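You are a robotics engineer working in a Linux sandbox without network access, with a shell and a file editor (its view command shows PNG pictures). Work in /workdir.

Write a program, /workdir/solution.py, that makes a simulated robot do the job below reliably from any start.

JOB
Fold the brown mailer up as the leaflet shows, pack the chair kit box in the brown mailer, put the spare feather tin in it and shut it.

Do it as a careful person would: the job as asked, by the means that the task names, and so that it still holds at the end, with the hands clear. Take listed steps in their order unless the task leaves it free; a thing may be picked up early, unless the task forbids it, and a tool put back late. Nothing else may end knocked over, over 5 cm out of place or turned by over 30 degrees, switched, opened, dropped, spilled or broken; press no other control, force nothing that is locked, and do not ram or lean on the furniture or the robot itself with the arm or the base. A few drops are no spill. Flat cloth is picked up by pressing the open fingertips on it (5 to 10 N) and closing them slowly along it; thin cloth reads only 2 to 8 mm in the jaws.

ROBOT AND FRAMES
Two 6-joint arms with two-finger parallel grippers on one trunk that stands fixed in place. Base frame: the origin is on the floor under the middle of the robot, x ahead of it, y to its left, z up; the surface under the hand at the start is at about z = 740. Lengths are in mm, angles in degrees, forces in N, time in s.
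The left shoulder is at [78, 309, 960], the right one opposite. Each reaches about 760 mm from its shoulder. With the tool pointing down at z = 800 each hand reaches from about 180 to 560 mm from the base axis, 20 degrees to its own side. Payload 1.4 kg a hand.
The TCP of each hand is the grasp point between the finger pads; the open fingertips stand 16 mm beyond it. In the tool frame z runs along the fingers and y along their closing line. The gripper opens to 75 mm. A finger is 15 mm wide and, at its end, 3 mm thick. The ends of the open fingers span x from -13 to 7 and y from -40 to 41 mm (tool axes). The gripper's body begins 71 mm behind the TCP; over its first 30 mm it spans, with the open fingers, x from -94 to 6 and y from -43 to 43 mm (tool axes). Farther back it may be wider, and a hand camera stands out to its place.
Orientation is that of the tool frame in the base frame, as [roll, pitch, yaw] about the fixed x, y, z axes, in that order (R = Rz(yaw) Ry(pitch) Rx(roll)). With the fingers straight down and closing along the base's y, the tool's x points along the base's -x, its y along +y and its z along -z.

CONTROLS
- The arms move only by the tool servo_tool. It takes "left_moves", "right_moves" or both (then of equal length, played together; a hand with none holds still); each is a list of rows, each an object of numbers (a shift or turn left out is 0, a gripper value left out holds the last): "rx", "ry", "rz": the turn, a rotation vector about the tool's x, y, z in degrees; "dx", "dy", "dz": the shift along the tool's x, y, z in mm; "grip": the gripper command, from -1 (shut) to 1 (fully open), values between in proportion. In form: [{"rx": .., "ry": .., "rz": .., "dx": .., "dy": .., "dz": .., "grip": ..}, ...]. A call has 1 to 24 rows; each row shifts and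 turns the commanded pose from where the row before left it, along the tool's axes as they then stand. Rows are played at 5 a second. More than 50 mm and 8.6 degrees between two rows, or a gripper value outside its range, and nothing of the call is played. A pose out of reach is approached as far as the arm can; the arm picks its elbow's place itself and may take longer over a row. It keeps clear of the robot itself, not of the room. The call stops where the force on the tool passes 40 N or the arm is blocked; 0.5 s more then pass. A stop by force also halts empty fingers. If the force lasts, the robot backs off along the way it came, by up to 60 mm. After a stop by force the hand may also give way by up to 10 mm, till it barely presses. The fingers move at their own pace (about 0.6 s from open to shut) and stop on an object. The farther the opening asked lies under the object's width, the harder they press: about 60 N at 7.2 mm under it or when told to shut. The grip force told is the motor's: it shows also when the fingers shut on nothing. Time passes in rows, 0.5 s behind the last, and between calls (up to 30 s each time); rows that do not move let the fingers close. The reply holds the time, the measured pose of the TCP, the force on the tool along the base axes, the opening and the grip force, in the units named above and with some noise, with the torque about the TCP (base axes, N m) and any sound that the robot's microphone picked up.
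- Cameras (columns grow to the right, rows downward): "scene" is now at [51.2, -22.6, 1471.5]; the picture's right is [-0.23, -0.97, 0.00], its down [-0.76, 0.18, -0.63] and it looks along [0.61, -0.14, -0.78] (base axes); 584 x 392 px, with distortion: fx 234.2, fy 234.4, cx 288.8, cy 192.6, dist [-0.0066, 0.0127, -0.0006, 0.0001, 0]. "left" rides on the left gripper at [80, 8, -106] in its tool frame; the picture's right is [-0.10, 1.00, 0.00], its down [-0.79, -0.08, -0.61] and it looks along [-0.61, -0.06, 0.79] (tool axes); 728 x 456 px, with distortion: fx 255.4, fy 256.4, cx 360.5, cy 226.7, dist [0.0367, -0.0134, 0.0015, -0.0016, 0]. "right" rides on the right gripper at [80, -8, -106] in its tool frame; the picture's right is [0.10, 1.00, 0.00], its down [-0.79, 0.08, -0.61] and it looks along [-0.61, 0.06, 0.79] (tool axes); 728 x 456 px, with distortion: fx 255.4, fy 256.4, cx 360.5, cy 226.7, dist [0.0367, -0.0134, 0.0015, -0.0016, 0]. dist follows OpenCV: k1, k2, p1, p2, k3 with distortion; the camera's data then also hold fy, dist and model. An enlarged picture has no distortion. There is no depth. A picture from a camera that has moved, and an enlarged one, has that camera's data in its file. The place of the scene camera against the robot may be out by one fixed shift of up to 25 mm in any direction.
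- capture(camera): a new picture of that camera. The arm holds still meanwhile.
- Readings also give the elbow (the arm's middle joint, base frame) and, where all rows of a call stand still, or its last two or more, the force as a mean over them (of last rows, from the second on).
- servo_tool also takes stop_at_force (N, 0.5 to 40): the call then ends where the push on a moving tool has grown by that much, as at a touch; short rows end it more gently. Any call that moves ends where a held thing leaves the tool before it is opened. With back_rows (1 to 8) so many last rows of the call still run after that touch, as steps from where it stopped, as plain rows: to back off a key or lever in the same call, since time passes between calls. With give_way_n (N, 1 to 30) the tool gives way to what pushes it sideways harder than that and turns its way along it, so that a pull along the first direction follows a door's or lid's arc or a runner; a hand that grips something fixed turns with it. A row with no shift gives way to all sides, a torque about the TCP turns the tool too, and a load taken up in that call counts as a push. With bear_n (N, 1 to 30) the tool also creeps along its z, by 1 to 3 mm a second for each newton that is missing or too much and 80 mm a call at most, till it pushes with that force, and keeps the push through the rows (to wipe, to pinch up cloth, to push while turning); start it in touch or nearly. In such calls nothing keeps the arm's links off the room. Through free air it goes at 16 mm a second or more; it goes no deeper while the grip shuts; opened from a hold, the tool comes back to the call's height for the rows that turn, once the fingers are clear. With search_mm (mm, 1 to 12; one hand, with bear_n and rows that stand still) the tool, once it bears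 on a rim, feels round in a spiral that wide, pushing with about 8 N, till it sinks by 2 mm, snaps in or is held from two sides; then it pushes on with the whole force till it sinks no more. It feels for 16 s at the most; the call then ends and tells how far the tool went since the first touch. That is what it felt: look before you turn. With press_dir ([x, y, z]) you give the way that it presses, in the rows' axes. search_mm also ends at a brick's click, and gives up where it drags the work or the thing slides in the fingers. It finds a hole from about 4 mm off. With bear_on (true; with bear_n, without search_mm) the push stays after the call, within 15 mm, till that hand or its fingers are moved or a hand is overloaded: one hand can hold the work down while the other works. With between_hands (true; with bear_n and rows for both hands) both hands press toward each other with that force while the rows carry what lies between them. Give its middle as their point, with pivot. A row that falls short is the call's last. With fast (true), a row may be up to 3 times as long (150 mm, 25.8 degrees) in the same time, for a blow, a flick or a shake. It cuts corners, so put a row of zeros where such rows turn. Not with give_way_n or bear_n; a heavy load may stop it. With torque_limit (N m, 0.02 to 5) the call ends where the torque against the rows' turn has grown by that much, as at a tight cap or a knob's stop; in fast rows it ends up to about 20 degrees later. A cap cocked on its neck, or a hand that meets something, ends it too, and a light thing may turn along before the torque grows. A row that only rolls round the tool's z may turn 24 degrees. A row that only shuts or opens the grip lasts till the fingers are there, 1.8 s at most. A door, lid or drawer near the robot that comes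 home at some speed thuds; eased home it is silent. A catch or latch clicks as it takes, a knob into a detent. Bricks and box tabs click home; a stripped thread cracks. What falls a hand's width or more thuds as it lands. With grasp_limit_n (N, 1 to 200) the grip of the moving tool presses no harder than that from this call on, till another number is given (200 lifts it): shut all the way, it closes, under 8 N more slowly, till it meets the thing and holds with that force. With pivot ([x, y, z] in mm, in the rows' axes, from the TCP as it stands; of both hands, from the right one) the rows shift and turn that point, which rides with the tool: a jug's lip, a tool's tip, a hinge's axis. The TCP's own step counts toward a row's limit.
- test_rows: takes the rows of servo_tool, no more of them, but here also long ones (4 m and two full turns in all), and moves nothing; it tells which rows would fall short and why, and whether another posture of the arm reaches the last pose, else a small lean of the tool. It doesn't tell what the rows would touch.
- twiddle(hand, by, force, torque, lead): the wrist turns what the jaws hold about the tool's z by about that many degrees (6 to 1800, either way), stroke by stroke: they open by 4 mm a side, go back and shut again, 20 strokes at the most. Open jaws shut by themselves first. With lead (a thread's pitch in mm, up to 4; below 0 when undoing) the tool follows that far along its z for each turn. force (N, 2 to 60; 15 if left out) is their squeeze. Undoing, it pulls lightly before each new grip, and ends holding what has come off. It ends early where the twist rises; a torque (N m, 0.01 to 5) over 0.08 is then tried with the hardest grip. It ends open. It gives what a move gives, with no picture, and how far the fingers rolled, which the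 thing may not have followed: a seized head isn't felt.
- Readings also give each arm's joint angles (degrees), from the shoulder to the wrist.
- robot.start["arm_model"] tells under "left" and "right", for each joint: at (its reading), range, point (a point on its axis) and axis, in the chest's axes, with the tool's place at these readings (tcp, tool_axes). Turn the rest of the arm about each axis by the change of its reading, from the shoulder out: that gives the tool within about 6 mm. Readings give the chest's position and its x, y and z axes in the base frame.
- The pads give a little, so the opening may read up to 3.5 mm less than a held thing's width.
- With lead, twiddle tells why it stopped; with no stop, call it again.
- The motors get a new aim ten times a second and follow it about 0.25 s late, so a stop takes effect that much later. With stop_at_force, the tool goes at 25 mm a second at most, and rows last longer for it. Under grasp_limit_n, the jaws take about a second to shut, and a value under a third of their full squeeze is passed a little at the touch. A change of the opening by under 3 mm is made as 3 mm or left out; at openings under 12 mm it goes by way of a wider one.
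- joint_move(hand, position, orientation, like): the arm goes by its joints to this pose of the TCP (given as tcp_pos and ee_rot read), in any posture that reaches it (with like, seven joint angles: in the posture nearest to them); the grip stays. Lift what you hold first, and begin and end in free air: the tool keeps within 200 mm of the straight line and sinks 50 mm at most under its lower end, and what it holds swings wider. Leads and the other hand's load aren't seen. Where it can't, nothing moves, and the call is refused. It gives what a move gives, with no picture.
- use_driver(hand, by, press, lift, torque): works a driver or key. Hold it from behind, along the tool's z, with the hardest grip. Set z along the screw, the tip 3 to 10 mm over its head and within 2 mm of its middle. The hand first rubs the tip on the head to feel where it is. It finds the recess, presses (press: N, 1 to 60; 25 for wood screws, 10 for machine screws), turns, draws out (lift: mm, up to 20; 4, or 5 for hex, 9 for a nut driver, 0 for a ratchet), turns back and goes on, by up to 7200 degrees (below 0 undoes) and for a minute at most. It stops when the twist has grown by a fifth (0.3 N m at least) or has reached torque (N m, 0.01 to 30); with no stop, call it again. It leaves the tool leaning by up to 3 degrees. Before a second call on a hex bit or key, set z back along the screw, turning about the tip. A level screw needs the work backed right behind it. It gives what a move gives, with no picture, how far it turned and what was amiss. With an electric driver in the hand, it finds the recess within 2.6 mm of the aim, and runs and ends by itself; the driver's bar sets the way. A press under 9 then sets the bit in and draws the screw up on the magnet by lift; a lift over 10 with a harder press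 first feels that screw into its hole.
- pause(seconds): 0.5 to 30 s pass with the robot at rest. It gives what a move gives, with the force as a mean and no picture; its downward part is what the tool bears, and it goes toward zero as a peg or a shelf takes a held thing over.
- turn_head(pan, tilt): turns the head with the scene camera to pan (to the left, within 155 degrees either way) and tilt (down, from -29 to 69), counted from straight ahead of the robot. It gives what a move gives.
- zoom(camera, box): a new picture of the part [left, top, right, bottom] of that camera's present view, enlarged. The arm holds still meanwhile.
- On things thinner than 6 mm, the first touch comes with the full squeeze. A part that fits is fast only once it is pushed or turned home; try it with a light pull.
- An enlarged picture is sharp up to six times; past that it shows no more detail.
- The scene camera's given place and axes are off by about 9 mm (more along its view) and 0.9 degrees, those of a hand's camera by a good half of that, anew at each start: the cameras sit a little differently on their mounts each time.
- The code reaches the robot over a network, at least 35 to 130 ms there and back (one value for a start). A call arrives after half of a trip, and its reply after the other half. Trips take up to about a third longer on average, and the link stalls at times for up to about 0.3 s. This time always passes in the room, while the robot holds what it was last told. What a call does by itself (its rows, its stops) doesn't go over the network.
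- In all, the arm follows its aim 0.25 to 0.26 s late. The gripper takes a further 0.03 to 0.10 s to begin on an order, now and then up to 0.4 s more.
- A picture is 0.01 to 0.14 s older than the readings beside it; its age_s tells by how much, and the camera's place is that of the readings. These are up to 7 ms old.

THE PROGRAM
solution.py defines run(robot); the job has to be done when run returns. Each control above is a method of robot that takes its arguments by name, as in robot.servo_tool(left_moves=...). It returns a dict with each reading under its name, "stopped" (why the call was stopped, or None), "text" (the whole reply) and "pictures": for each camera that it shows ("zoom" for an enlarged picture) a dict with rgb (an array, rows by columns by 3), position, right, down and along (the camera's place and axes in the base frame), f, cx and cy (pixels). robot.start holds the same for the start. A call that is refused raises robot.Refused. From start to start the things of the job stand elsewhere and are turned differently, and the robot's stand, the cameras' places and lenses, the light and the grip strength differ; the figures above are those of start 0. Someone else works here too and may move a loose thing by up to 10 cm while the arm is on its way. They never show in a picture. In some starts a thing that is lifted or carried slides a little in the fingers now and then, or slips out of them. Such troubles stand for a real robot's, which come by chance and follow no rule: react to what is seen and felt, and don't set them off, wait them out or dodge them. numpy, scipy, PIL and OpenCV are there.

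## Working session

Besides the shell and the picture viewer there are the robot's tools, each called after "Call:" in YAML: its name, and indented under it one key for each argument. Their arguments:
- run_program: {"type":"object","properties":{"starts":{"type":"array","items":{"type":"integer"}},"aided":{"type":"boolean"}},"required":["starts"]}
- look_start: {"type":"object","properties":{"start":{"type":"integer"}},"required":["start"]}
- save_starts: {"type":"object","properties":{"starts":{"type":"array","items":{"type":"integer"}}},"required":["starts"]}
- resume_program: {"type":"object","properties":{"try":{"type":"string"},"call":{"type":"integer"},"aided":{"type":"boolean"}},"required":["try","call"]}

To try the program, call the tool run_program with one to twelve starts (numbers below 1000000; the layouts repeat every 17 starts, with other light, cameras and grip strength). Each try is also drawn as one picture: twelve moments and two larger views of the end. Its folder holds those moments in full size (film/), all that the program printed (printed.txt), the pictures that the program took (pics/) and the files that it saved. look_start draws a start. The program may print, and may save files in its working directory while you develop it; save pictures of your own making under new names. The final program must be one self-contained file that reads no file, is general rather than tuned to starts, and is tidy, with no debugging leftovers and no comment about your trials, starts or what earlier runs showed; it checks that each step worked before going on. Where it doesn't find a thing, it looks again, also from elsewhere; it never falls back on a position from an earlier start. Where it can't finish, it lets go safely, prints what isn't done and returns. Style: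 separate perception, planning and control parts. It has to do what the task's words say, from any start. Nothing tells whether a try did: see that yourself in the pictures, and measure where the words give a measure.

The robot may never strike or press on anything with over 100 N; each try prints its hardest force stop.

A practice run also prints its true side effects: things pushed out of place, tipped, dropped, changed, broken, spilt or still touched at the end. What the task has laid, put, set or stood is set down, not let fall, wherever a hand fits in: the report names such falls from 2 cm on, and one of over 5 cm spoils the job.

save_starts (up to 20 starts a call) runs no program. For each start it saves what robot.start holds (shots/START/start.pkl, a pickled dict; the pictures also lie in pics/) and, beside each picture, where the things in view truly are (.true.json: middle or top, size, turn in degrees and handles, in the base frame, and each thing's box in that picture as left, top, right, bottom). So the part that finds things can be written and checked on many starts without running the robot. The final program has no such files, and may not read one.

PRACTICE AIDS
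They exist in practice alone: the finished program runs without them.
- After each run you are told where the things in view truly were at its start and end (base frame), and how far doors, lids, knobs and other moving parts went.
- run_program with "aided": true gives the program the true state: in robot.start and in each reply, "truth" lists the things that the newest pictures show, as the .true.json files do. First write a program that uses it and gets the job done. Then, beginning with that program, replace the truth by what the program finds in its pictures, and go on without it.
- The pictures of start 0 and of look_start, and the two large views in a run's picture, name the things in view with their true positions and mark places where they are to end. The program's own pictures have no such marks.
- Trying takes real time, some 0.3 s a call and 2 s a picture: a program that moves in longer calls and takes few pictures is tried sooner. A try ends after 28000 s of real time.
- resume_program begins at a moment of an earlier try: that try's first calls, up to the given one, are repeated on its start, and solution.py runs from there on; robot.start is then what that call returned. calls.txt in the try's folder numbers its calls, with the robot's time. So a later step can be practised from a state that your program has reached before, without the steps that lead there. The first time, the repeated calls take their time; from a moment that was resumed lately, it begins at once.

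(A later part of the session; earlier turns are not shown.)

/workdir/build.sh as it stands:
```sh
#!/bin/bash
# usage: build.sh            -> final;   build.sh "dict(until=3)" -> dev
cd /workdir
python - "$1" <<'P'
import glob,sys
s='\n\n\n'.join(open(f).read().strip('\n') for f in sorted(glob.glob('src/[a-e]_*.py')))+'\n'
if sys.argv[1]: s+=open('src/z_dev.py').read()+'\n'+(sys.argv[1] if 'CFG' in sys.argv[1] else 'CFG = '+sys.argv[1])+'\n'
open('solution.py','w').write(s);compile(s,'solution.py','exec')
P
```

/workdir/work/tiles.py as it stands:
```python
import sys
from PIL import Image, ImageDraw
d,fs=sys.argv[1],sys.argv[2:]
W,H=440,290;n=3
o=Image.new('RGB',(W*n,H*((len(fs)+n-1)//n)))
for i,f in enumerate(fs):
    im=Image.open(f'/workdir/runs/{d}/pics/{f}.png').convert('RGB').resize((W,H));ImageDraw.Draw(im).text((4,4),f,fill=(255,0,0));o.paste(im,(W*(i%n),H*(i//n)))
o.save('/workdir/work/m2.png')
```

View /workdir/work/m2.png

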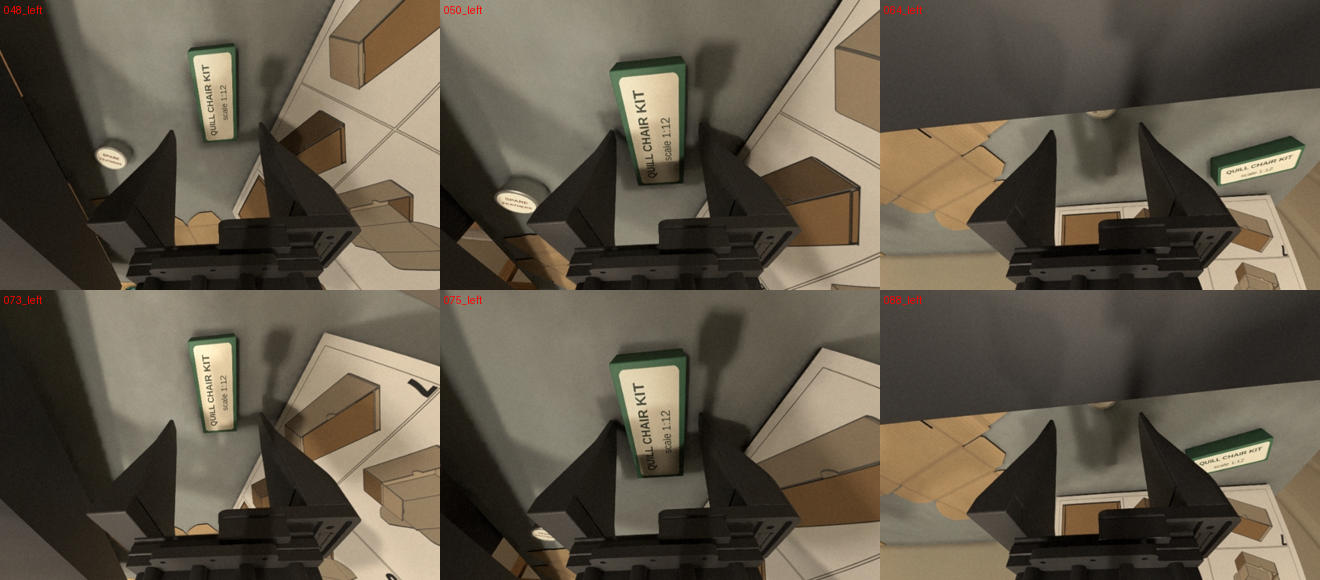

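```bash
cd /workdir; ./build.sh; awk 'length>130' solution.py | head; grep -n "def sight_good" -A38 solution.py
```

```text
1938:    def sight_good(self, name, spot, height, reach, sure):
1939-        """The spot at which the hand's camera finds a good that should be within reach of this one, or is sure to be."""
1940-        seen = self.eyes.good_near(self.eyes.hand_view('left')[0], name, vec(*spot[:2], height), reach)
1941-        turned = 0 if seen is None or name == 'tin' else wrap(seen[2] - spot[2], 180)
1942-        if seen is not None and abs(turned) <= 12:
1943-            return vec(*seen[:2], spot[2] + turned)
1944-        if not sure:
1945-            raise Trouble(f'the {name} is not where it was')
1946-        return spot
1947-
1948-    def pick_up(self, name, ends):
1949-        """Grasps a good with the left hand; gives the keys that take it on to the best of these ends.
1950-
1951-        The hand's camera looks from above and again before the fingers shut. It has the last word on where the good is,
1952-        unless the scene camera finds the good again where the other missed it.
1953-        """
1954-        eyes = self.eyes
1955-        point, yaw = eyes.good_place(name)
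1956-        opening, rise = (RELEASE + 2, self.way_out()) if name in eyes.packed else (75, 70 * Z)
1957-        above, *keys = self.space('left', name).carry(name, point, yaw, opening, rise, ends)
1958-        self.go('left', joint_aim(self.rig.calibrations['left'], opened(above, opening))[0], opening)
1959-        sure, self.missed_at = norm(point - self.missed_at) < 5, point
1960-        seen = self.sight_good(name, vec(*point[:2], yaw), point[2], 14, sure)
1961-        grasp, lift = (tipped(key, rot(Z, seen[2] - yaw), point, (seen - point) * [1, 1, 0]) for key in keys[:2])
1962-        self.rig.move('left', [shifted(opened(grasp, opening), 35 * Z), opened(grasp, opening)], 14)
1963-        eyes.packed.pop(name, None)
1964-        eyes.room.goods[name] = seen
1965-        self.sight_good(name, seen, point[2], 6, sure)
1966-        self.missed_at = np.inf
1967-        if self.rig.tip('left')[2] > grasp.p[2] + 8:
1968-            raise Trouble(f'the fingers did not get down beside the {name}')
1969-        if abs(self.rig.grip('left', [0] * 6, grasp_limit_n=GRIP_FORCE[name]) - SIZES[name][1] + 1) > 4:
1970-            raise Trouble(f'the {name} is not in the fingers')
1971-        return [grasp, lift] + keys[2:]
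1972-
1973-    def put_back(self, way):
1974-        """A good that is still in the fingers goes back the way it came, so that it is not let fall."""
1975-        if self.rig.width('left') > TIN_SIZE[0] - 10:
1976-            reached = np.argmin([norm(key.p - self.rig.tip('left')) for key in way])
```

Call:
run_program:
  starts: [204,165,166,167,168,169,206,207,208,209,210,211]

```text
start 204: the program ran to its end; ended at 841 s after 347 calls; force stops 0; side effects: none; picture: runs/139_start204/film.png
truly, at the start (base frame, mm): brown mailer middle [408.0, -193.0, 741.0], turned -100.0 degrees; chair kit box middle [512.0, 184.0, 751.0], turned -18.0 degrees; brown mailer inside top [412.0, -193.0, 743.0], turned -100.0 degrees; spare feather tin middle [347.0, 88.0, 749.0], turned -21.0 degrees; brown mailer front wall middle [326.0, -178.0, 741.0], turned to 0.0 degrees (shut 90.0, open 0.0); brown mailer right front ear middle [306.0, -299.0, 741.0], turned to -0.0 degrees (shut 90.0, open 0.0); brown mailer right outer wall middle [384.0, -327.0, 741.0], turned to -0.0 degrees (shut 90.0, open 0.0); brown mailer right wall top middle [378.0, -362.0, 741.0], turned to -0.0 degrees (shut 90.0, open 0.0); brown mailer left front ear middle [349.0, -58.0, 741.0], turned to -0.0 degrees (shut 90.0, open 0.0); brown mailer back wall middle [491.0, -208.0, 741.0], turned to -0.0 degrees (shut 90.0, open 0.0); brown mailer right back ear middle [468.0, -328.0, 741.0], turned to 0.0 degrees (shut 90.0, open 0.0); brown mailer left outer wall middle [433.0, -59.0, 741.0], turned to -0.0 degrees (shut 90.0, open 0.0); brown mailer right inner wall middle [372.0, -396.0, 741.0], turned to -0.0 degrees (shut 90.0, open 0.0); brown mailer left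 wall top middle [439.0, -24.0, 741.0], turned to -0.0 degrees (shut 90.0, open 0.0); brown mailer left back ear middle [511.0, -87.0, 741.0], turned to 0.0 degrees (shut 90.0, open 0.0); brown mailer lid middle [572.0, -222.0, 741.0], turned to -0.0 degrees (shut 90.0, open 0.0)
truly, at the end (base frame, mm): brown mailer middle [360.0, -75.0, 741.0], turned -74.0 degrees; spare feather tin middle [344.0, -24.0, 752.0], turned -36.0 degrees; brown mailer right wall top middle [388.0, -171.0, 806.0], turned to 90.9 degrees (shut 90.0, open 0.0)
truly, parts that move: brown mailer front wall turns from 90 (shut) to 0 (open) degrees: 0 at the start, 0 to 131 on the way, 89.2 at the end; brown mailer right front ear turns from 90 (shut) to 0 (open) degrees: -0 at the start, -0 to 152.7 on the way, 89.4 at the end; brown mailer right outer wall turns from 90 (shut) to 0 (open) degrees: -0 at the start, -0 to 90.4 on the way, 89.6 at the end; brown mailer right wall top turns from 90 (shut) to 0 (open) degrees: -0 at the start, -0.1 to 97.9 on the way, 90.9 at the end; brown mailer left front ear turns from 90 (shut) to 0 (open) degrees: -0 at the start, -0 to 151 on the way, 89.4 at the end; brown mailer back wall turns from 90 (shut) to 0 (open) degrees: -0 at the start, -0.1 to 160 on the way, 91.2 at the end; brown mailer right back ear turns from 90 (shut) to 0 (open) degrees: 0 at the start, -68.4 to 148.6 on the way, 89.4 at the end; brown mailer left outer wall turns from 90 (shut) to 0 (open) degrees: -0 at the start, -0.1 to 90.4 on the way, 89.6 at the end
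The mailer is folded, packed and shut.

start 165: the program ran to its end; ended at 892 s after 382 calls; force stops 0; side effects: none; picture: runs/139_start165/film.png
truly, at the start (base frame, mm): brown mailer middle [329.0, -244.0, 741.0], turned -91.0 degrees; chair kit box middle [233.0, 151.0, 751.0], turned 85.0 degrees; brown mailer inside top [333.0, -244.0, 743.0], turned -91.0 degrees; spare feather tin middle [364.0, 66.0, 749.0], turned -46.0 degrees; brown mailer left inner wall middle [333.0, -38.0, 741.0], turned to -0.0 degrees (shut 90.0, open 0.0); brown mailer left wall top middle [332.0, -72.0, 741.0], turned to -0.0 degrees (shut 90.0, open 0.0); brown mailer left outer wall middle [331.0, -108.0, 741.0], turned to -0.0 degrees (shut 90.0, open 0.0); brown mailer left front ear middle [249.0, -120.0, 741.0], turned to -0.0 degrees (shut 90.0, open 0.0); brown mailer front wall middle [245.0, -243.0, 741.0], turned to 0.0 degrees (shut 90.0, open 0.0); brown mailer back wall middle [413.0, -246.0, 741.0], turned to -0.0 degrees (shut 90.0, open 0.0); brown mailer left back ear middle [414.0, -123.0, 741.0], turned to 0.0 degrees (shut 90.0, open 0.0); brown mailer right outer wall middle [327.0, -380.0, 741.0], turned to -0.0 degrees (shut 90.0, open 0.0); brown mailer right front ear middle [245.0, -366.0, 741.0], turned to -0.0 degrees (shut 90.0, open 0.0); brown mailer right back ear middle [410.0, -368.0, 741.0], turned to 0.0 degrees (shut 90.0, open 0.0); brown mailer lid middle [496.0, -247.0, 741.0], turned to -0.0 degrees (shut 90.0, open 0.0); brown mailer right wall top middle [326.0, -416.0, 741.0], turned to -0.0 degrees (shut 90.0, open 0.0)
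truly, at the end (base frame, mm): brown mailer middle [358.0, -68.0, 741.0], turned -72.0 degrees; spare feather tin middle [338.0, -15.0, 752.0], turned -60.0 degrees; brown mailer right wall top middle [389.0, -163.0, 806.0], turned to 91.0 degrees (shut 90.0, open 0.0); brown mailer right outer wall middle [390.0, -167.0, 774.0], turned to 89.6 degrees (shut 90.0, open 0.0)
truly, parts that move: brown mailer left inner wall turns from 90 (shut) to 0 (open) degrees: -0 at the start, -0 to 112.1 on the way, 85.8 at the end; brown mailer left wall top turns from 90 (shut) to 0 (open) degrees: -0 at the start, -0 to 99.2 on the way, 93.6 at the end; brown mailer left outer wall turns from 90 (shut) to 0 (open) degrees: -0 at the start, -0.1 to 90.4 on the way, 89.6 at the end; brown mailer left front ear turns from 90 (shut) to 0 (open) degrees: -0 at the start, -0 to 157.5 on the way, 89.4 at the end; brown mailer front wall turns from 90 (shut) to 0 (open) degrees: 0 at the start, 0 to 127.3 on the way, 89.2 at the end; brown mailer back wall turns from 90 (shut) to 0 (open) degrees: -0 at the start, -0 to 160.2 on the way, 91.2 at the end; brown mailer left back ear turns from 90 (shut) to 0 (open) degrees: 0 at the start, -69.9 to 147.8 on the way, 89.4 at the end; brown mailer right outer wall turns from 90 (shut) to 0 (open) degrees: -0 at the start, -0 to 90.4 on the way, 89.6 at the end
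The mailer is folded, packed and shut.

start 166: the program ran to its end; ended at 894 s after 373 calls; force stops 0; side effects: none; picture: runs/139_start166/film.png
truly, at the start (base frame, mm): brown mailer middle [357.0, -107.0, 741.0], turned -42.0 degrees; chair kit box middle [374.0, 287.0, 751.0], turned 113.0 degrees; brown mailer inside top [360.0, -104.0, 743.0], turned -42.0 degrees; spare feather tin middle [321.0, 175.0, 749.0], turned -100.0 degrees; brown mailer front wall middle [301.0, -169.0, 741.0], turned to 0.0 degrees (shut 90.0, open 0.0); brown mailer left front ear middle [211.0, -86.0, 741.0], turned to -0.0 degrees (shut 90.0, open 0.0); brown mailer left lid wing middle [383.0, 94.0, 741.0], turned to 0.0 degrees (shut 90.0, open 0.0); brown mailer left outer wall middle [256.0, -16.0, 741.0], turned to -0.0 degrees (shut 90.0, open 0.0); brown mailer back wall middle [414.0, -44.0, 741.0], turned to -0.0 degrees (shut 90.0, open 0.0); brown mailer right front ear middle [393.0, -250.0, 741.0], turned to -0.0 degrees (shut 90.0, open 0.0); brown mailer left wall top middle [230.0, 8.0, 741.0], turned to -0.0 degrees (shut 90.0, open 0.0); brown mailer left back ear middle [322.0, 37.0, 741.0], turned to 0.0 degrees (shut 90.0, open 0.0); brown mailer right outer wall middle [458.0, -198.0, 741.0], turned to -0.0 degrees (shut 90.0, open 0.0); brown mailer left inner wall middle [204.0, 32.0, 741.0], turned to -0.0 degrees (shut 90.0, open 0.0); brown mailer right back ear middle [504.0, -127.0, 741.0], turned to 0.0 degrees (shut 90.0, open 0.0); brown mailer right wall top middle [485.0, -222.0, 741.0], turned to -0.0 degrees (shut 90.0, open 0.0)
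truly, at the end (base frame, mm): brown mailer middle [351.0, -72.0, 741.0], turned -73.0 degrees; spare feather tin middle [332.0, -19.0, 752.0], turned -60.0 degrees; brown mailer right wall top middle [380.0, -167.0, 806.0], turned to 91.2 degrees (shut 90.0, open 0.0); brown mailer right outer wall middle [381.0, -171.0, 774.0], turned to 89.6 degrees (shut 90.0, open 0.0)
truly, parts that move: brown mailer front wall turns from 90 (shut) to 0 (open) degrees: 0 at the start, 0 to 130.4 on the way, 89.2 at the end; brown mailer left front ear turns from 90 (shut) to 0 (open) degrees: -0 at the start, -0 to 147 on the way, 89.4 at the end; brown mailer left lid wing turns from 90 (shut) to 0 (open) degrees: 0 at the start, 0 to 172 on the way, 100.2 at the end; brown mailer left outer wall turns from 90 (shut) to 0 (open) degrees: -0 at the start, -0.1 to 90.4 on the way, 89.6 at the end; brown mailer back wall turns from 90 (shut) to 0 (open) degrees: -0 at the start, -0.1 to 158.5 on the way, 91.2 at the end; brown mailer right front ear turns from 90 (shut) to 0 (open) degrees: -0 at the start, -0 to 151.2 on the way, 89.4 at the end; brown mailer left wall top turns from 90 (shut) to 0 (open) degrees: -0 at the start, -0.1 to 98.9 on the way, 93.5 at the end; brown mailer left back ear turns from 90 (shut) to 0 (open) degrees: 0 at the start, -63.3 to 153.7 on the way, 89.5 at the end
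The mailer is folded, packed and shut.

start 167: the program ran to its end; ended at 839 s after 347 calls; force stops 0; side effects: none; picture: runs/139_start167/film.png
truly, at the start (base frame, mm): brown mailer middle [326.0, -97.0, 741.0], turned -95.0 degrees; chair kit box middle [296.0, 391.0, 751.0], turned -1.0 degrees; brown mailer inside top [330.0, -97.0, 743.0], turned -95.0 degrees; spare feather tin middle [230.0, 296.0, 749.0], turned -84.0 degrees; brown mailer left inner wall middle [342.0, 109.0, 741.0], turned to -0.0 degrees (shut 90.0, open 0.0); brown mailer left wall top middle [339.0, 75.0, 741.0], turned to -0.0 degrees (shut 90.0, open 0.0); brown mailer right inner wall middle [309.0, -303.0, 741.0], turned to -0.0 degrees (shut 90.0, open 0.0); brown mailer right wall top middle [312.0, -268.0, 741.0], turned to -0.0 degrees (shut 90.0, open 0.0); mailer leaflet middle [561.0, 343.0, 873.0], turned -90.0 degrees; brown mailer left outer wall middle [336.0, 39.0, 741.0], turned to -0.0 degrees (shut 90.0, open 0.0); brown mailer left front ear middle [253.0, 32.0, 741.0], turned to -0.0 degrees (shut 90.0, open 0.0); brown mailer right outer wall middle [315.0, -232.0, 741.0], turned to -0.0 degrees (shut 90.0, open 0.0); brown mailer left back ear middle [418.0, 19.0, 741.0], turned to 0.0 degrees (shut 90.0, open 0.0); brown mailer right front ear middle [234.0, -212.0, 741.0], turned to -0.0 degrees (shut 90.0, open 0.0); brown mailer right back ear middle [398.0, -226.0, 741.0], turned to 0.0 degrees (shut 90.0, open 0.0); brown mailer right lid wing middle [482.0, -225.0, 741.0], turned to 0.0 degrees (shut 90.0, open 0.0)
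truly, at the end (base frame, mm): brown mailer middle [364.0, -68.0, 741.0], turned -74.0 degrees; spare feather tin middle [347.0, -12.0, 752.0], turned -67.0 degrees; mailer leaflet middle [561.0, 343.0, 873.0], turned -90.0 degrees; brown mailer right wall top middle [392.0, -164.0, 807.0], turned to 89.7 degrees (shut 90.0, open 0.0)
truly, parts that move: brown mailer left inner wall turns from 90 (shut) to 0 (open) degrees: -0 at the start, -0.1 to 109.8 on the way, 86 at the end; brown mailer left wall top turns from 90 (shut) to 0 (open) degrees: -0 at the start, -0.1 to 99.1 on the way, 93.3 at the end; brown mailer right inner wall turns from 90 (shut) to 0 (open) degrees: -0 at the start, -0.1 to 110 on the way, 89.5 at the end; brown mailer right wall top turns from 90 (shut) to 0 (open) degrees: -0 at the start, -0.1 to 98 on the way, 89.7 at the end; brown mailer left outer wall turns from 90 (shut) to 0 (open) degrees: -0 at the start, -0.1 to 90.4 on the way, 89.6 at the end; brown mailer left front ear turns from 90 (shut) to 0 (open) degrees: -0 at the start, -0 to 149 on the way, 89.4 at the end; brown mailer right outer wall turns from 90 (shut) to 0 (open) degrees: -0 at the start, -0.1 to 90.4 on the way, 89.6 at the end; brown mailer left back ear turns from 90 (shut) to 0 (open) degrees: 0 at the start, -63.5 to 142.5 on the way, 89.5 at the end
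The mailer is folded, packed and shut.

start 168: the program ran to its end; ended at 930 s after 407 calls; force stops 0; side effects: none; picture: runs/139_start168/film.png
truly, at the start (base frame, mm): brown mailer middle [264.0, -251.0, 741.0], turned -67.0 degrees; chair kit box middle [335.0, 213.0, 751.0], turned 108.0 degrees; brown mailer inside top [268.0, -250.0, 743.0], turned -67.0 degrees; spare feather tin middle [201.0, 95.0, 749.0], turned -12.0 degrees; brown mailer left back ear middle [291.0, -106.0, 741.0], turned to 0.0 degrees (shut 90.0, open 0.0); brown mailer left inner wall middle [182.0, -61.0, 741.0], turned to -0.0 degrees (shut 90.0, open 0.0); brown mailer left lid wing middle [370.0, -79.0, 741.0], turned to 0.0 degrees (shut 90.0, open 0.0); brown mailer left wall top middle [196.0, -93.0, 741.0], turned to -0.0 degrees (shut 90.0, open 0.0); brown mailer left outer wall middle [210.0, -126.0, 741.0], turned to -0.0 degrees (shut 90.0, open 0.0); brown mailer right outer wall middle [318.0, -376.0, 741.0], turned to -0.0 degrees (shut 90.0, open 0.0); brown mailer right back ear middle [389.0, -331.0, 741.0], turned to 0.0 degrees (shut 90.0, open 0.0); brown mailer left front ear middle [140.0, -172.0, 741.0], turned to -0.0 degrees (shut 90.0, open 0.0); brown mailer back wall middle [341.0, -218.0, 741.0], turned to -0.0 degrees (shut 90.0, open 0.0); brown mailer right front ear middle [237.0, -396.0, 741.0], turned to -0.0 degrees (shut 90.0, open 0.0); brown mailer right wall top middle [333.0, -409.0, 741.0], turned to -0.0 degrees (shut 90.0, open 0.0); brown mailer front wall middle [187.0, -284.0, 741.0], turned to 0.0 degrees (shut 90.0, open 0.0)
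truly, at the end (base frame, mm): brown mailer middle [364.0, -77.0, 741.0], turned -74.0 degrees; spare feather tin middle [347.0, -25.0, 752.0], turned -58.0 degrees; brown mailer right wall top middle [392.0, -173.0, 807.0], turned to 90.3 degrees (shut 90.0, open 0.0)
truly, parts that move: brown mailer left back ear turns from 90 (shut) to 0 (open) degrees: 0 at the start, -71.4 to 147.4 on the way, 89.5 at the end; brown mailer left inner wall turns from 90 (shut) to 0 (open) degrees: -0 at the start, -0 to 109.9 on the way, 85.5 at the end; brown mailer left lid wing turns from 90 (shut) to 0 (open) degrees: 0 at the start, -1.2 to 172 on the way, 99.9 at the end; brown mailer left wall top turns from 90 (shut) to 0 (open) degrees: -0 at the start, -0 to 99.3 on the way, 93.9 at the end; brown mailer left outer wall turns from 90 (shut) to 0 (open) degrees: -0 at the start, -0.1 to 90.4 on the way, 89.6 at the end; brown mailer right outer wall turns from 90 (shut) to 0 (open) degrees: -0 at the start, -0 to 90.4 on the way, 89.6 at the end; brown mailer right back ear turns from 90 (shut) to 0 (open) degrees: 0 at the start, -71.4 to 147.8 on the way, 89.4 at the end; brown mailer left front ear turns from 90 (shut) to 0 (open) degrees: -0 at the start, -0 to 152.8 on the way, 89.4 at the end
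Trouble in the step "pack the kit": the kit is not where it was
Trouble in the step "pack the tin": the tin is not where it was
The mailer is folded, packed and shut.

start 169: the program ran to its end; ended at 838 s after 357 calls; force stops 0; side effects: none; picture: runs/139_start169/film.png
truly, at the start (base frame, mm): brown mailer middle [348.0, -336.0, 741.0], turned -46.0 degrees; chair kit box middle [364.0, 134.0, 751.0], turned -43.0 degrees; brown mailer inside top [351.0, -334.0, 743.0], turned -46.0 degrees; spare feather tin middle [375.0, 30.0, 749.0], turned -55.0 degrees; brown mailer front wall middle [287.0, -394.0, 741.0], turned to 0.0 degrees (shut 90.0, open 0.0); brown mailer left outer wall middle [254.0, -238.0, 741.0], turned to -0.0 degrees (shut 90.0, open 0.0); brown mailer left front ear middle [203.0, -304.0, 741.0], turned to -0.0 degrees (shut 90.0, open 0.0); brown mailer back wall middle [409.0, -278.0, 741.0], turned to -0.0 degrees (shut 90.0, open 0.0); brown mailer left back ear middle [323.0, -191.0, 741.0], turned to 0.0 degrees (shut 90.0, open 0.0); brown mailer left wall top middle [229.0, -212.0, 741.0], turned to -0.0 degrees (shut 90.0, open 0.0); brown mailer left inner wall middle [205.0, -187.0, 741.0], turned to -0.0 degrees (shut 90.0, open 0.0); brown mailer right front ear middle [372.0, -482.0, 741.0], turned to -0.0 degrees (shut 90.0, open 0.0); brown mailer right outer wall middle [441.0, -435.0, 741.0], turned to -0.0 degrees (shut 90.0, open 0.0); brown mailer lid middle [468.0, -222.0, 741.0], turned to -0.0 degrees (shut 90.0, open 0.0); brown mailer right back ear middle [492.0, -368.0, 741.0], turned to 0.0 degrees (shut 90.0, open 0.0); brown mailer left lid wing middle [388.0, -138.0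, 741.0], turned to 0.0 degrees (shut 90.0, open 0.0)
truly, at the end (base frame, mm): brown mailer middle [358.0, -66.0, 741.0], turned -71.0 degrees; spare feather tin middle [337.0, -15.0, 752.0], turned -8.0 degrees; brown mailer right wall top middle [390.0, -161.0, 806.0], turned to 90.9 degrees (shut 90.0, open 0.0); brown mailer right outer wall middle [391.0, -164.0, 774.0], turned to 89.6 degrees (shut 90.0, open 0.0)
truly, parts that move: brown mailer front wall turns from 90 (shut) to 0 (open) degrees: 0 at the start, 0 to 136.4 on the way, 89.2 at the end; brown mailer left outer wall turns from 90 (shut) to 0 (open) degrees: -0 at the start, -0.1 to 90.4 on the way, 89.6 at the end; brown mailer left front ear turns from 90 (shut) to 0 (open) degrees: -0 at the start, -2.4 to 143.1 on the way, 89.4 at the end; brown mailer back wall turns from 90 (shut) to 0 (open) degrees: -0 at the start, -0.1 to 160.3 on the way, 91.2 at the end; brown mailer left back ear turns from 90 (shut) to 0 (open) degrees: 0 at the start, -70.4 to 149 on the way, 89.5 at the end; brown mailer left wall top turns from 90 (shut) to 0 (open) degrees: -0 at the start, -0.1 to 98.8 on the way, 93 at the end; brown mailer left inner wall turns from 90 (shut) to 0 (open) degrees: -0 at the start, -0 to 111.4 on the way, 86.4 at the end; brown mailer right front ear turns from 90 (shut) to 0 (open) degrees: -0 at the start, -2.4 to 151.6 on the way, 89.4 at the end
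The mailer is folded, packed and shut.

start 206: the program ran to its end; ended at 896 s after 377 calls; force stops 0; side effects: none; picture: runs/139_start206/film.png
truly, at the start (base frame, mm): brown mailer middle [306.0, -139.0, 741.0], turned -99.0 degrees; chair kit box middle [374.0, 238.0, 751.0], turned 49.0 degrees; brown mailer inside top [310.0, -140.0, 743.0], turned -99.0 degrees; spare feather tin middle [234.0, 107.0, 749.0], turned 80.0 degrees; brown mailer left inner wall middle [338.0, 65.0, 741.0], turned to 0.0 degrees (shut 90.0, open 0.0); brown mailer back wall middle [389.0, -152.0, 741.0], turned to -0.0 degrees (shut 90.0, open 0.0); brown mailer front wall middle [223.0, -126.0, 741.0], turned to -0.0 degrees (shut 90.0, open 0.0); brown mailer left wall top middle [332.0, 31.0, 741.0], turned to 0.0 degrees (shut 90.0, open 0.0); brown mailer left outer wall middle [327.0, -5.0, 741.0], turned to 0.0 degrees (shut 90.0, open 0.0); brown mailer left back ear middle [406.0, -31.0, 741.0], turned to 0.0 degrees (shut 90.0, open 0.0); brown mailer left front ear middle [243.0, -5.0, 741.0], turned to -0.0 degrees (shut 90.0, open 0.0); brown mailer right outer wall middle [285.0, -273.0, 741.0], turned to -0.0 degrees (shut 90.0, open 0.0); brown mailer right back ear middle [369.0, -273.0, 742.0], turned to 0.0 degrees (shut 90.0, open 0.0); brown mailer right front ear middle [206.0, -247.0, 742.0], turned to 0.0 degrees (shut 90.0, open 0.0); brown mailer lid middle [471.0, -165.0, 741.0], turned to -0.0 degrees (shut 90.0, open 0.0); brown mailer right wall top middle [280.0, -309.0, 741.0], turned to 0.0 degrees (shut 90.0, open 0.0)
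truly, at the end (base frame, mm): brown mailer middle [356.0, -70.0, 741.0], turned -72.0 degrees; spare feather tin middle [338.0, -22.0, 752.0], turned 123.0 degrees; brown mailer right wall top middle [387.0, -166.0, 806.0], turned to 91.6 degrees (shut 90.0, open 0.0); brown mailer right outer wall middle [388.0, -169.0, 774.0], turned to 89.6 degrees (shut 90.0, open 0.0); brown mailer right inner wall middle [385.0, -162.0, 775.0], turned to 87.8 degrees (shut 90.0, open 0.0)
truly, parts that move: brown mailer left inner wall turns from 90 (shut) to 0 (open) degrees: 0 at the start, -0.1 to 110.5 on the way, 86.3 at the end; brown mailer back wall turns from 90 (shut) to 0 (open) degrees: -0 at the start, -0.1 to 159 on the way, 91.2 at the end; brown mailer front wall turns from 90 (shut) to 0 (open) degrees: -0 at the start, -0 to 129.9 on the way, 89.2 at the end; brown mailer left wall top turns from 90 (shut) to 0 (open) degrees: 0 at the start, -0.2 to 98.6 on the way, 93.1 at the end; brown mailer left outer wall turns from 90 (shut) to 0 (open) degrees: 0 at the start, -0.1 to 90.4 on the way, 89.6 at the end; brown mailer left back ear turns from 90 (shut) to 0 (open) degrees: 0 at the start, -65.3 to 145.8 on the way, 89.5 at the end; brown mailer left front ear turns from 90 (shut) to 0 (open) degrees: -0 at the start, -0 to 147.6 on the way, 89.4 at the end; brown mailer right outer wall turns from 90 (shut) to 0 (open) degrees: -0 at the start, -0 to 90.4 on the way, 89.6 at the end
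Trouble in the step "pack the tin": the tin is not where it was
The mailer is folded, packed and shut.

start 207: the program ran to its end; ended at 826 s after 348 calls; force stops 0; side effects: none; picture: runs/139_start207/film.png
truly, at the start (base frame, mm): brown mailer middle [274.0, -166.0, 741.0], turned -85.0 degrees; chair kit box middle [263.0, 306.0, 751.0], turned 100.0 degrees; brown mailer inside top [278.0, -165.0, 743.0], turned -85.0 degrees; spare feather tin middle [278.0, 143.0, 749.0], turned -159.0 degrees; brown mailer back wall middle [358.0, -158.0, 741.0], turned to -0.0 degrees (shut 90.0, open 0.0); brown mailer lid middle [440.0, -151.0, 741.0], turned to -0.0 degrees (shut 90.0, open 0.0); brown mailer right back ear middle [367.0, -280.0, 741.0], turned to 0.0 degrees (shut 90.0, open 0.0); brown mailer left back ear middle [345.0, -36.0, 741.0], turned to 0.0 degrees (shut 90.0, open 0.0); brown mailer right lid wing middle [450.0, -266.0, 741.0], turned to 0.0 degrees (shut 90.0, open 0.0); brown mailer left lid wing middle [429.0, -36.0, 741.0], turned to 0.0 degrees (shut 90.0, open 0.0); brown mailer tuck flap middle [518.0, -144.0, 741.0], turned to -0.0 degrees (shut 90.0, open 0.0); brown mailer right outer wall middle [286.0, -301.0, 741.0], turned to -0.0 degrees (shut 90.0, open 0.0); brown mailer left outer wall middle [262.0, -30.0, 741.0], turned to -0.0 degrees (shut 90.0, open 0.0); brown mailer front wall middle [190.0, -173.0, 741.0], turned to 0.0 degrees (shut 90.0, open 0.0); brown mailer right wall top middle [289.0, -337.0, 741.0], turned to -0.0 degrees (shut 90.0, open 0.0); brown mailer left wall top middle [259.0, 6.0, 741.0], turned to -0.0 degrees (shut 90.0, open 0.0)
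truly, at the end (base frame, mm): brown mailer middle [360.0, -69.0, 741.0], turned -72.0 degrees; spare feather tin middle [338.0, -13.0, 752.0], turned -114.0 degrees; brown mailer right wall top middle [391.0, -164.0, 806.0], turned to 91.1 degrees (shut 90.0, open 0.0)
truly, parts that move: brown mailer back wall turns from 90 (shut) to 0 (open) degrees: -0 at the start, -0.1 to 159.2 on the way, 91.2 at the end; brown mailer lid turns from 90 (shut) to 0 (open) degrees: -0 at the start, -46.6 to 91.5 on the way, 91.5 at the end; brown mailer right back ear turns from 90 (shut) to 0 (open) degrees: 0 at the start, -65.8 to 152.2 on the way, 89.4 at the end; brown mailer left back ear turns from 90 (shut) to 0 (open) degrees: 0 at the start, -65.8 to 146.8 on the way, 89.5 at the end; brown mailer right lid wing turns from 90 (shut) to 0 (open) degrees: 0 at the start, 0 to 172 on the way, 99.7 at the end; brown mailer left lid wing turns from 90 (shut) to 0 (open) degrees: 0 at the start, 0 to 172 on the way, 99 at the end; brown mailer tuck flap turns from 90 (shut) to 0 (open) degrees: -0 at the start, -1.4 to 125.2 on the way, 88.1 at the end; brown mailer right outer wall turns from 90 (shut) to 0 (open) degrees: -0 at the start, -0 to 90.4 on the way, 89.6 at the end
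Trouble in the step "pack the kit": the kit is not where it was
The mailer is folded, packed and shut.

start 208: the program ran to its end; ended at 750 s after 331 calls; force stops 0; side effects: none; picture: runs/139_start208/film.png
truly, at the start (base frame, mm): brown mailer middle [349.0, -184.0, 741.0], turned -112.0 degrees; chair kit box middle [295.0, 55.0, 751.0], turned 150.0 degrees; brown mailer inside top [353.0, -185.0, 743.0], turned -112.0 degrees; spare feather tin middle [256.0, 201.0, 749.0], turned 142.0 degrees; brown mailer left front ear middle [318.0, -39.0, 741.0], turned to -0.0 degrees (shut 90.0, open 0.0); brown mailer left wall top middle [413.0, -24.0, 741.0], turned to -0.0 degrees (shut 90.0, open 0.0); brown mailer left inner wall middle [426.0, 8.0, 741.0], turned to -0.0 degrees (shut 90.0, open 0.0); brown mailer left outer wall middle [400.0, -57.0, 741.0], turned to -0.0 degrees (shut 90.0, open 0.0); brown mailer right outer wall middle [299.0, -310.0, 741.0], turned to -0.0 degrees (shut 90.0, open 0.0); brown mailer front wall middle [272.0, -153.0, 741.0], turned to 0.0 degrees (shut 90.0, open 0.0); brown mailer back wall middle [428.0, -215.0, 741.0], turned to -0.0 degrees (shut 90.0, open 0.0); brown mailer right front ear middle [227.0, -267.0, 741.0], turned to -0.0 degrees (shut 90.0, open 0.0); brown mailer right back ear middle [381.0, -328.0, 741.0], turned to 0.0 degrees (shut 90.0, open 0.0); brown mailer right wall top middle [286.0, -343.0, 741.0], turned to -0.0 degrees (shut 90.0, open 0.0); brown mailer right inner wall middle [273.0, -376.0, 741.0], turned to -0.0 degrees (shut 90.0, open 0.0); brown mailer lid middle [504.0, -245.0, 741.0], turned to -0.0 degrees (shut 90.0, open 0.0)
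truly, at the end (base frame, mm): brown mailer middle [356.0, -85.0, 741.0], turned -57.0 degrees; chair kit box middle [214.0, 334.0, 751.0], turned -162.0 degrees; brown mailer inside top [359.0, -83.0, 743.0], turned -57.0 degrees; spare feather tin middle [256.0, 201.0, 749.0], turned 142.0 degrees; brown mailer right wall top middle [410.0, -169.0, 806.0], turned to 91.4 degrees (shut 90.0, open 0.0); brown mailer right outer wall middle [412.0, -172.0, 774.0], turned to 89.6 degrees (shut 90.0, open 0.0)
truly, parts that move: brown mailer left front ear turns from 90 (shut) to 0 (open) degrees: -0 at the start, -2.3 to 151.9 on the way, 89.4 at the end; brown mailer left wall top turns from 90 (shut) to 0 (open) degrees: -0 at the start, -0 to 99 on the way, 93.7 at the end; brown mailer left inner wall turns from 90 (shut) to 0 (open) degrees: -0 at the start, -0 to 109.9 on the way, 85.6 at the end; brown mailer left outer wall turns from 90 (shut) to 0 (open) degrees: -0 at the start, -0.1 to 90.4 on the way, 89.6 at the end; brown mailer right outer wall turns from 90 (shut) to 0 (open) degrees: -0 at the start, -0 to 90.4 on the way, 89.6 at the end; brown mailer front wall turns from 90 (shut) to 0 (open) degrees: 0 at the start, 0 to 136.3 on the way, 89.4 at the end; brown mailer back wall turns from 90 (shut) to 0 (open) degrees: -0 at the start, -0.1 to 160.3 on the way, 89.1 at the end; brown mailer right front ear turns from 90 (shut) to 0 (open) degrees: -0 at the start, -2.3 to 149.8 on the way, 89.4 at the end
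Trouble in the step "pack the kit": the kit is not where it was
Trouble in the step "pack the kit": the kit is not where it was
Trouble in the step "pack the kit": the kit is not in the fingers
Trouble in the step "pack the kit": the kit is not where it was
Trouble in the step "pack the kit": the kit is not in the fingers
Not done: pack the kit; pack the tin; fold the left wing in; fold the right wing in; shut the lid

start 209: the program ran to its end; ended at 861 s after 365 calls; force stops 0; side effects: none; picture: runs/139_start209/film.png
truly, at the start (base frame, mm): brown mailer middle [333.0, -86.0, 741.0], turned -104.0 degrees; chair kit box middle [415.0, 236.0, 751.0], turned 153.0 degrees; brown mailer inside top [337.0, -87.0, 743.0], turned -104.0 degrees; spare feather tin middle [224.0, 109.0, 749.0], turned 68.0 degrees; brown mailer front wall middle [252.0, -66.0, 741.0], turned to 0.0 degrees (shut 90.0, open 0.0); brown mailer right front ear middle [223.0, -185.0, 741.0], turned to -0.0 degrees (shut 90.0, open 0.0); brown mailer right outer wall middle [300.0, -218.0, 741.0], turned to -0.0 degrees (shut 90.0, open 0.0); brown mailer left front ear middle [283.0, 53.0, 741.0], turned to -0.0 degrees (shut 90.0, open 0.0); brown mailer back wall middle [415.0, -107.0, 741.0], turned to -0.0 degrees (shut 90.0, open 0.0); brown mailer right wall top middle [291.0, -253.0, 741.0], turned to -0.0 degrees (shut 90.0, open 0.0); brown mailer left outer wall middle [366.0, 46.0, 741.0], turned to -0.0 degrees (shut 90.0, open 0.0); brown mailer right back ear middle [383.0, -225.0, 741.0], turned to 0.0 degrees (shut 90.0, open 0.0); brown mailer right inner wall middle [282.0, -287.0, 741.0], turned to -0.0 degrees (shut 90.0, open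 0.0); brown mailer left wall top middle [375.0, 81.0, 741.0], turned to -0.0 degrees (shut 90.0, open 0.0); brown mailer left back ear middle [443.0, 13.0, 741.0], turned to 0.0 degrees (shut 90.0, open 0.0); brown mailer lid middle [495.0, -127.0, 741.0], turned to -0.0 degrees (shut 90.0, open 0.0)
truly, at the end (base frame, mm): brown mailer middle [369.0, -69.0, 741.0], turned -73.0 degrees; spare feather tin middle [354.0, -19.0, 752.0], turned 115.0 degrees; brown mailer right wall top middle [399.0, -165.0, 806.0], turned to 90.9 degrees (shut 90.0, open 0.0); mailer leaflet middle [597.0, 348.0, 873.0], turned -90.0 degrees; brown mailer right outer wall middle [400.0, -168.0, 774.0], turned to 89.6 degrees (shut 90.0, open 0.0); brown mailer right inner wall middle [398.0, -161.0, 775.0], turned to 88.5 degrees (shut 90.0, open 0.0)
truly, parts that move: brown mailer front wall turns from 90 (shut) to 0 (open) degrees: 0 at the start, 0 to 136.8 on the way, 89.2 at the end; brown mailer right front ear turns from 90 (shut) to 0 (open) degrees: -0 at the start, -2.8 to 150.5 on the way, 89.4 at the end; brown mailer right outer wall turns from 90 (shut) to 0 (open) degrees: -0 at the start, -0 to 90.4 on the way, 89.6 at the end; brown mailer left front ear turns from 90 (shut) to 0 (open) degrees: -0 at the start, -2.8 to 150.1 on the way, 89.4 at the end; brown mailer back wall turns from 90 (shut) to 0 (open) degrees: -0 at the start, -0.2 to 158.9 on the way, 91.2 at the end; brown mailer right wall top turns from 90 (shut) to 0 (open) degrees: -0 at the start, -0 to 98 on the way, 90.9 at the end; brown mailer left outer wall turns from 90 (shut) to 0 (open) degrees: -0 at the start, -0.1 to 90.4 on the way, 89.6 at the end; brown mailer right back ear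 turns from 90 (shut) to 0 (open) degrees: 0 at the start, -64.7 to 153 on the way, 89.4 at the end
The mailer is folded, packed and shut.

start 210: the program ran to its end; ended at 976 s after 413 calls; force stops 4, the hardest at 40 N; side effects: none; picture: runs/139_start210/film.png
truly, at the start (base frame, mm): brown mailer middle [439.0, -318.0, 741.0], turned -112.0 degrees; chair kit box middle [381.0, 185.0, 751.0], turned 158.0 degrees; brown mailer inside top [442.0, -320.0, 743.0], turned -112.0 degrees; spare feather tin middle [475.0, -39.0, 749.0], turned -115.0 degrees; brown mailer right front ear middle [316.0, -401.0, 741.0], turned to -0.0 degrees (shut 90.0, open 0.0); brown mailer front wall middle [361.0, -287.0, 741.0], turned to 0.0 degrees (shut 90.0, open 0.0); brown mailer right outer wall middle [388.0, -444.0, 741.0], turned to -0.0 degrees (shut 90.0, open 0.0); brown mailer right wall top middle [374.0, -478.0, 741.0], turned to -0.0 degrees (shut 90.0, open 0.0); brown mailer right back ear middle [469.0, -463.0, 741.0], turned to 0.0 degrees (shut 90.0, open 0.0); brown mailer right inner wall middle [361.0, -510.0, 741.0], turned to -0.0 degrees (shut 90.0, open 0.0); brown mailer back wall middle [517.0, -350.0, 741.0], turned to -0.0 degrees (shut 90.0, open 0.0); brown mailer left front ear middle [408.0, -174.0, 741.0], turned to -0.0 degrees (shut 90.0, open 0.0); brown mailer left outer wall middle [489.0, -192.0, 741.0], turned to -0.0 degrees (shut 90.0, open 0.0); brown mailer right lid wing middle [549.0, -488.0, 741.0], turned to 0.0 degrees (shut 90.0, open 0.0); brown mailer lid middle [593.0, -380.0, 741.0], turned to -0.0 degrees (shut 90.0, open 0.0); brown mailer left back ear middle [561.0, -235.0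, 741.0], turned to 0.0 degrees (shut 90.0, open 0.0)
truly, at the end (base frame, mm): brown mailer middle [357.0, -72.0, 741.0], turned -74.0 degrees; spare feather tin middle [339.0, -18.0, 752.0], turned -129.0 degrees; brown mailer right wall top middle [385.0, -168.0, 807.0], turned to 89.8 degrees (shut 90.0, open 0.0)
truly, parts that move: brown mailer right front ear turns from 90 (shut) to 0 (open) degrees: -0 at the start, -0 to 151.6 on the way, 89.4 at the end; brown mailer front wall turns from 90 (shut) to 0 (open) degrees: 0 at the start, 0 to 130.4 on the way, 89.2 at the end; brown mailer right outer wall turns from 90 (shut) to 0 (open) degrees: -0 at the start, -0 to 90.4 on the way, 89.6 at the end; brown mailer right wall top turns from 90 (shut) to 0 (open) degrees: -0 at the start, -0.1 to 98.1 on the way, 89.8 at the end; brown mailer right back ear turns from 90 (shut) to 0 (open) degrees: 0 at the start, -72.1 to 147.8 on the way, 89.4 at the end; brown mailer right inner wall turns from 90 (shut) to 0 (open) degrees: -0 at the start, -0.1 to 109.4 on the way, 89.4 at the end; brown mailer back wall turns from 90 (shut) to 0 (open) degrees: -0 at the start, -0.1 to 160.8 on the way, 91.2 at the end; brown mailer left front ear turns from 90 (shut) to 0 (open) degrees: -0 at the start, -0 to 149.7 on the way, 89.4 at the end
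Trouble in the step "fold the front wall up": the right hand was stopped: stopped in row 3 (right hand): the force on the tool passed its limit at 40 N (the readings are from after the stop); the commanded pose is now the measured one
Trouble in the step "fold the front wall up": the right hand was stopped: stopped in row 1 (right hand): the force on the tool passed its limit at 40 N (the readings are from after the stop); the commanded pose is now the measured one
Trouble in the step "fold the front wall up": the right hand was stopped: stopped in row 13 (right hand): the force on the tool passed its limit at 40 N (the readings are from after the stop); the commanded pose is now the measured one
Trouble in the step "fold the front wall up": the right hand was stopped: stopped in row 18 (right hand): the force on the tool passed its limit at 40 N (the readings are from after the stop); the commanded pose is now the measured one
The mailer is folded, packed and shut.

start 211: the program ran to its end; ended at 804 s after 334 calls; force stops 0; side effects: none; picture: runs/139_start211/film.png
truly, at the start (base frame, mm): brown mailer middle [408.0, -96.0, 741.0], turned -89.0 degrees; chair kit box middle [422.0, 315.0, 751.0], turned 169.0 degrees; brown mailer inside top [412.0, -96.0, 743.0], turned -89.0 degrees; spare feather tin middle [489.0, 209.0, 749.0], turned 166.0 degrees; brown mailer front wall middle [325.0, -97.0, 741.0], turned to 0.0 degrees (shut 90.0, open 0.0); brown mailer left front ear middle [325.0, 26.0, 741.0], turned to -0.0 degrees (shut 90.0, open 0.0); brown mailer right front ear middle [327.0, -220.0, 741.0], turned to -0.0 degrees (shut 90.0, open 0.0); brown mailer left outer wall middle [407.0, 40.0, 741.0], turned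 to -0.0 degrees (shut 90.0, open 0.0); brown mailer right outer wall middle [410.0, -232.0, 741.0], turned to -0.0 degrees (shut 90.0, open 0.0); brown mailer back wall middle [493.0, -95.0, 741.0], turned to -0.0 degrees (shut 90.0, open 0.0); brown mailer left wall top middle [407.0, 76.0, 741.0], turned to -0.0 degrees (shut 90.0, open 0.0); brown mailer right wall top middle [410.0, -268.0, 741.0], turned to -0.0 degrees (shut 90.0, open 0.0); brown mailer left back ear middle [490.0, 27.0, 741.0], turned to 0.0 degrees (shut 90.0, open 0.0); brown mailer right back ear middle [492.0, -218.0, 741.0], turned to 0.0 degrees (shut 90.0, open 0.0); brown mailer left inner wall middle [407.0, 111.0, 741.0], turned to -0.0 degrees (shut 90.0, open 0.0); brown mailer right inner wall middle [410.0, -303.0, 741.0], turned to -0.0 degrees (shut 90.0, open 0.0)
truly, at the end (base frame, mm): brown mailer middle [352.0, -63.0, 741.0], turned -72.0 degrees; spare feather tin middle [330.0, -10.0, 752.0], turned 149.0 degrees; brown mailer right wall top middle [383.0, -159.0, 807.0], turned to 88.6 degrees (shut 90.0, open 0.0); brown mailer right outer wall middle [384.0, -162.0, 774.0], turned to 89.6 degrees (shut 90.0, open 0.0)
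truly, parts that move: brown mailer front wall turns from 90 (shut) to 0 (open) degrees: 0 at the start, 0 to 131.6 on the way, 89.2 at the end; brown mailer left front ear turns from 90 (shut) to 0 (open) degrees: -0 at the start, -0 to 151.4 on the way, 89.4 at the end; brown mailer right front ear turns from 90 (shut) to 0 (open) degrees: -0 at the start, -0.1 to 151.2 on the way, 89.4 at the end; brown mailer left outer wall turns from 90 (shut) to 0 (open) degrees: -0 at the start, -0.1 to 90.4 on the way, 89.6 at the end; brown mailer right outer wall turns from 90 (shut) to 0 (open) degrees: -0 at the start, -0.5 to 90.4 on the way, 89.6 at the end; brown mailer back wall turns from 90 (shut) to 0 (open) degrees: -0 at the start, -0.1 to 160.2 on the way, 91.2 at the end; brown mailer left wall top turns from 90 (shut) to 0 (open) degrees: -0 at the start, -0.1 to 99.3 on the way, 92.9 at the end; brown mailer right wall top turns from 90 (shut) to 0 (open) degrees: -0 at the start, -0.2 to 97.9 on the way, 88.6 at the end
The mailer is folded, packed and shut.
```

```bash
cd /workdir; cp solution.py work/final_v139.py; ls runs/139_start208/pics | grep png | tail -30 | tr '\n' ' '; for s in 168 206 207; do echo; echo $s; ls runs/139_start$s/pics | grep left.png | tail -9 | tr '\n' ' '; done
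```

```text
291_zoom.png 296_zoom.png 315_zoom.png 324_zoom.png 328_zoom.png 332_zoom.png 333_zoom.png 335_left.png 337_left.png 339_zoom.png 341_zoom.png 342_zoom.png 344_left.png 346_zoom.png 349_zoom.png 350_zoom.png 352_left.png 354_left.png 357_zoom.png 359_zoom.png 360_zoom.png 362_left.png 364_zoom.png 366_zoom.png 367_zoom.png 370_left.png 372_left.png 375_zoom.png 377_zoom.png 378_zoom.png 
168
297_left.png 361_left.png 363_left.png 371_left.png 373_left.png 386_left.png 388_left.png 395_left.png 397_left.png 
206
259_left.png 270_left.png 272_left.png 341_left.png 343_left.png 359_left.png 361_left.png 368_left.png 370_left.png 
207
033_left.png 035_left.png 039_left.png 308_left.png 310_left.png 317_left.png 319_left.png 333_left.png 335_left.png 
```

```bash
cd /workdir; python work/tiles.py 139_start208 333_zoom 335_left 337_left 342_zoom 344_left 350_zoom 352_left 354_left 378_zoom
```

```text
(no output)
```

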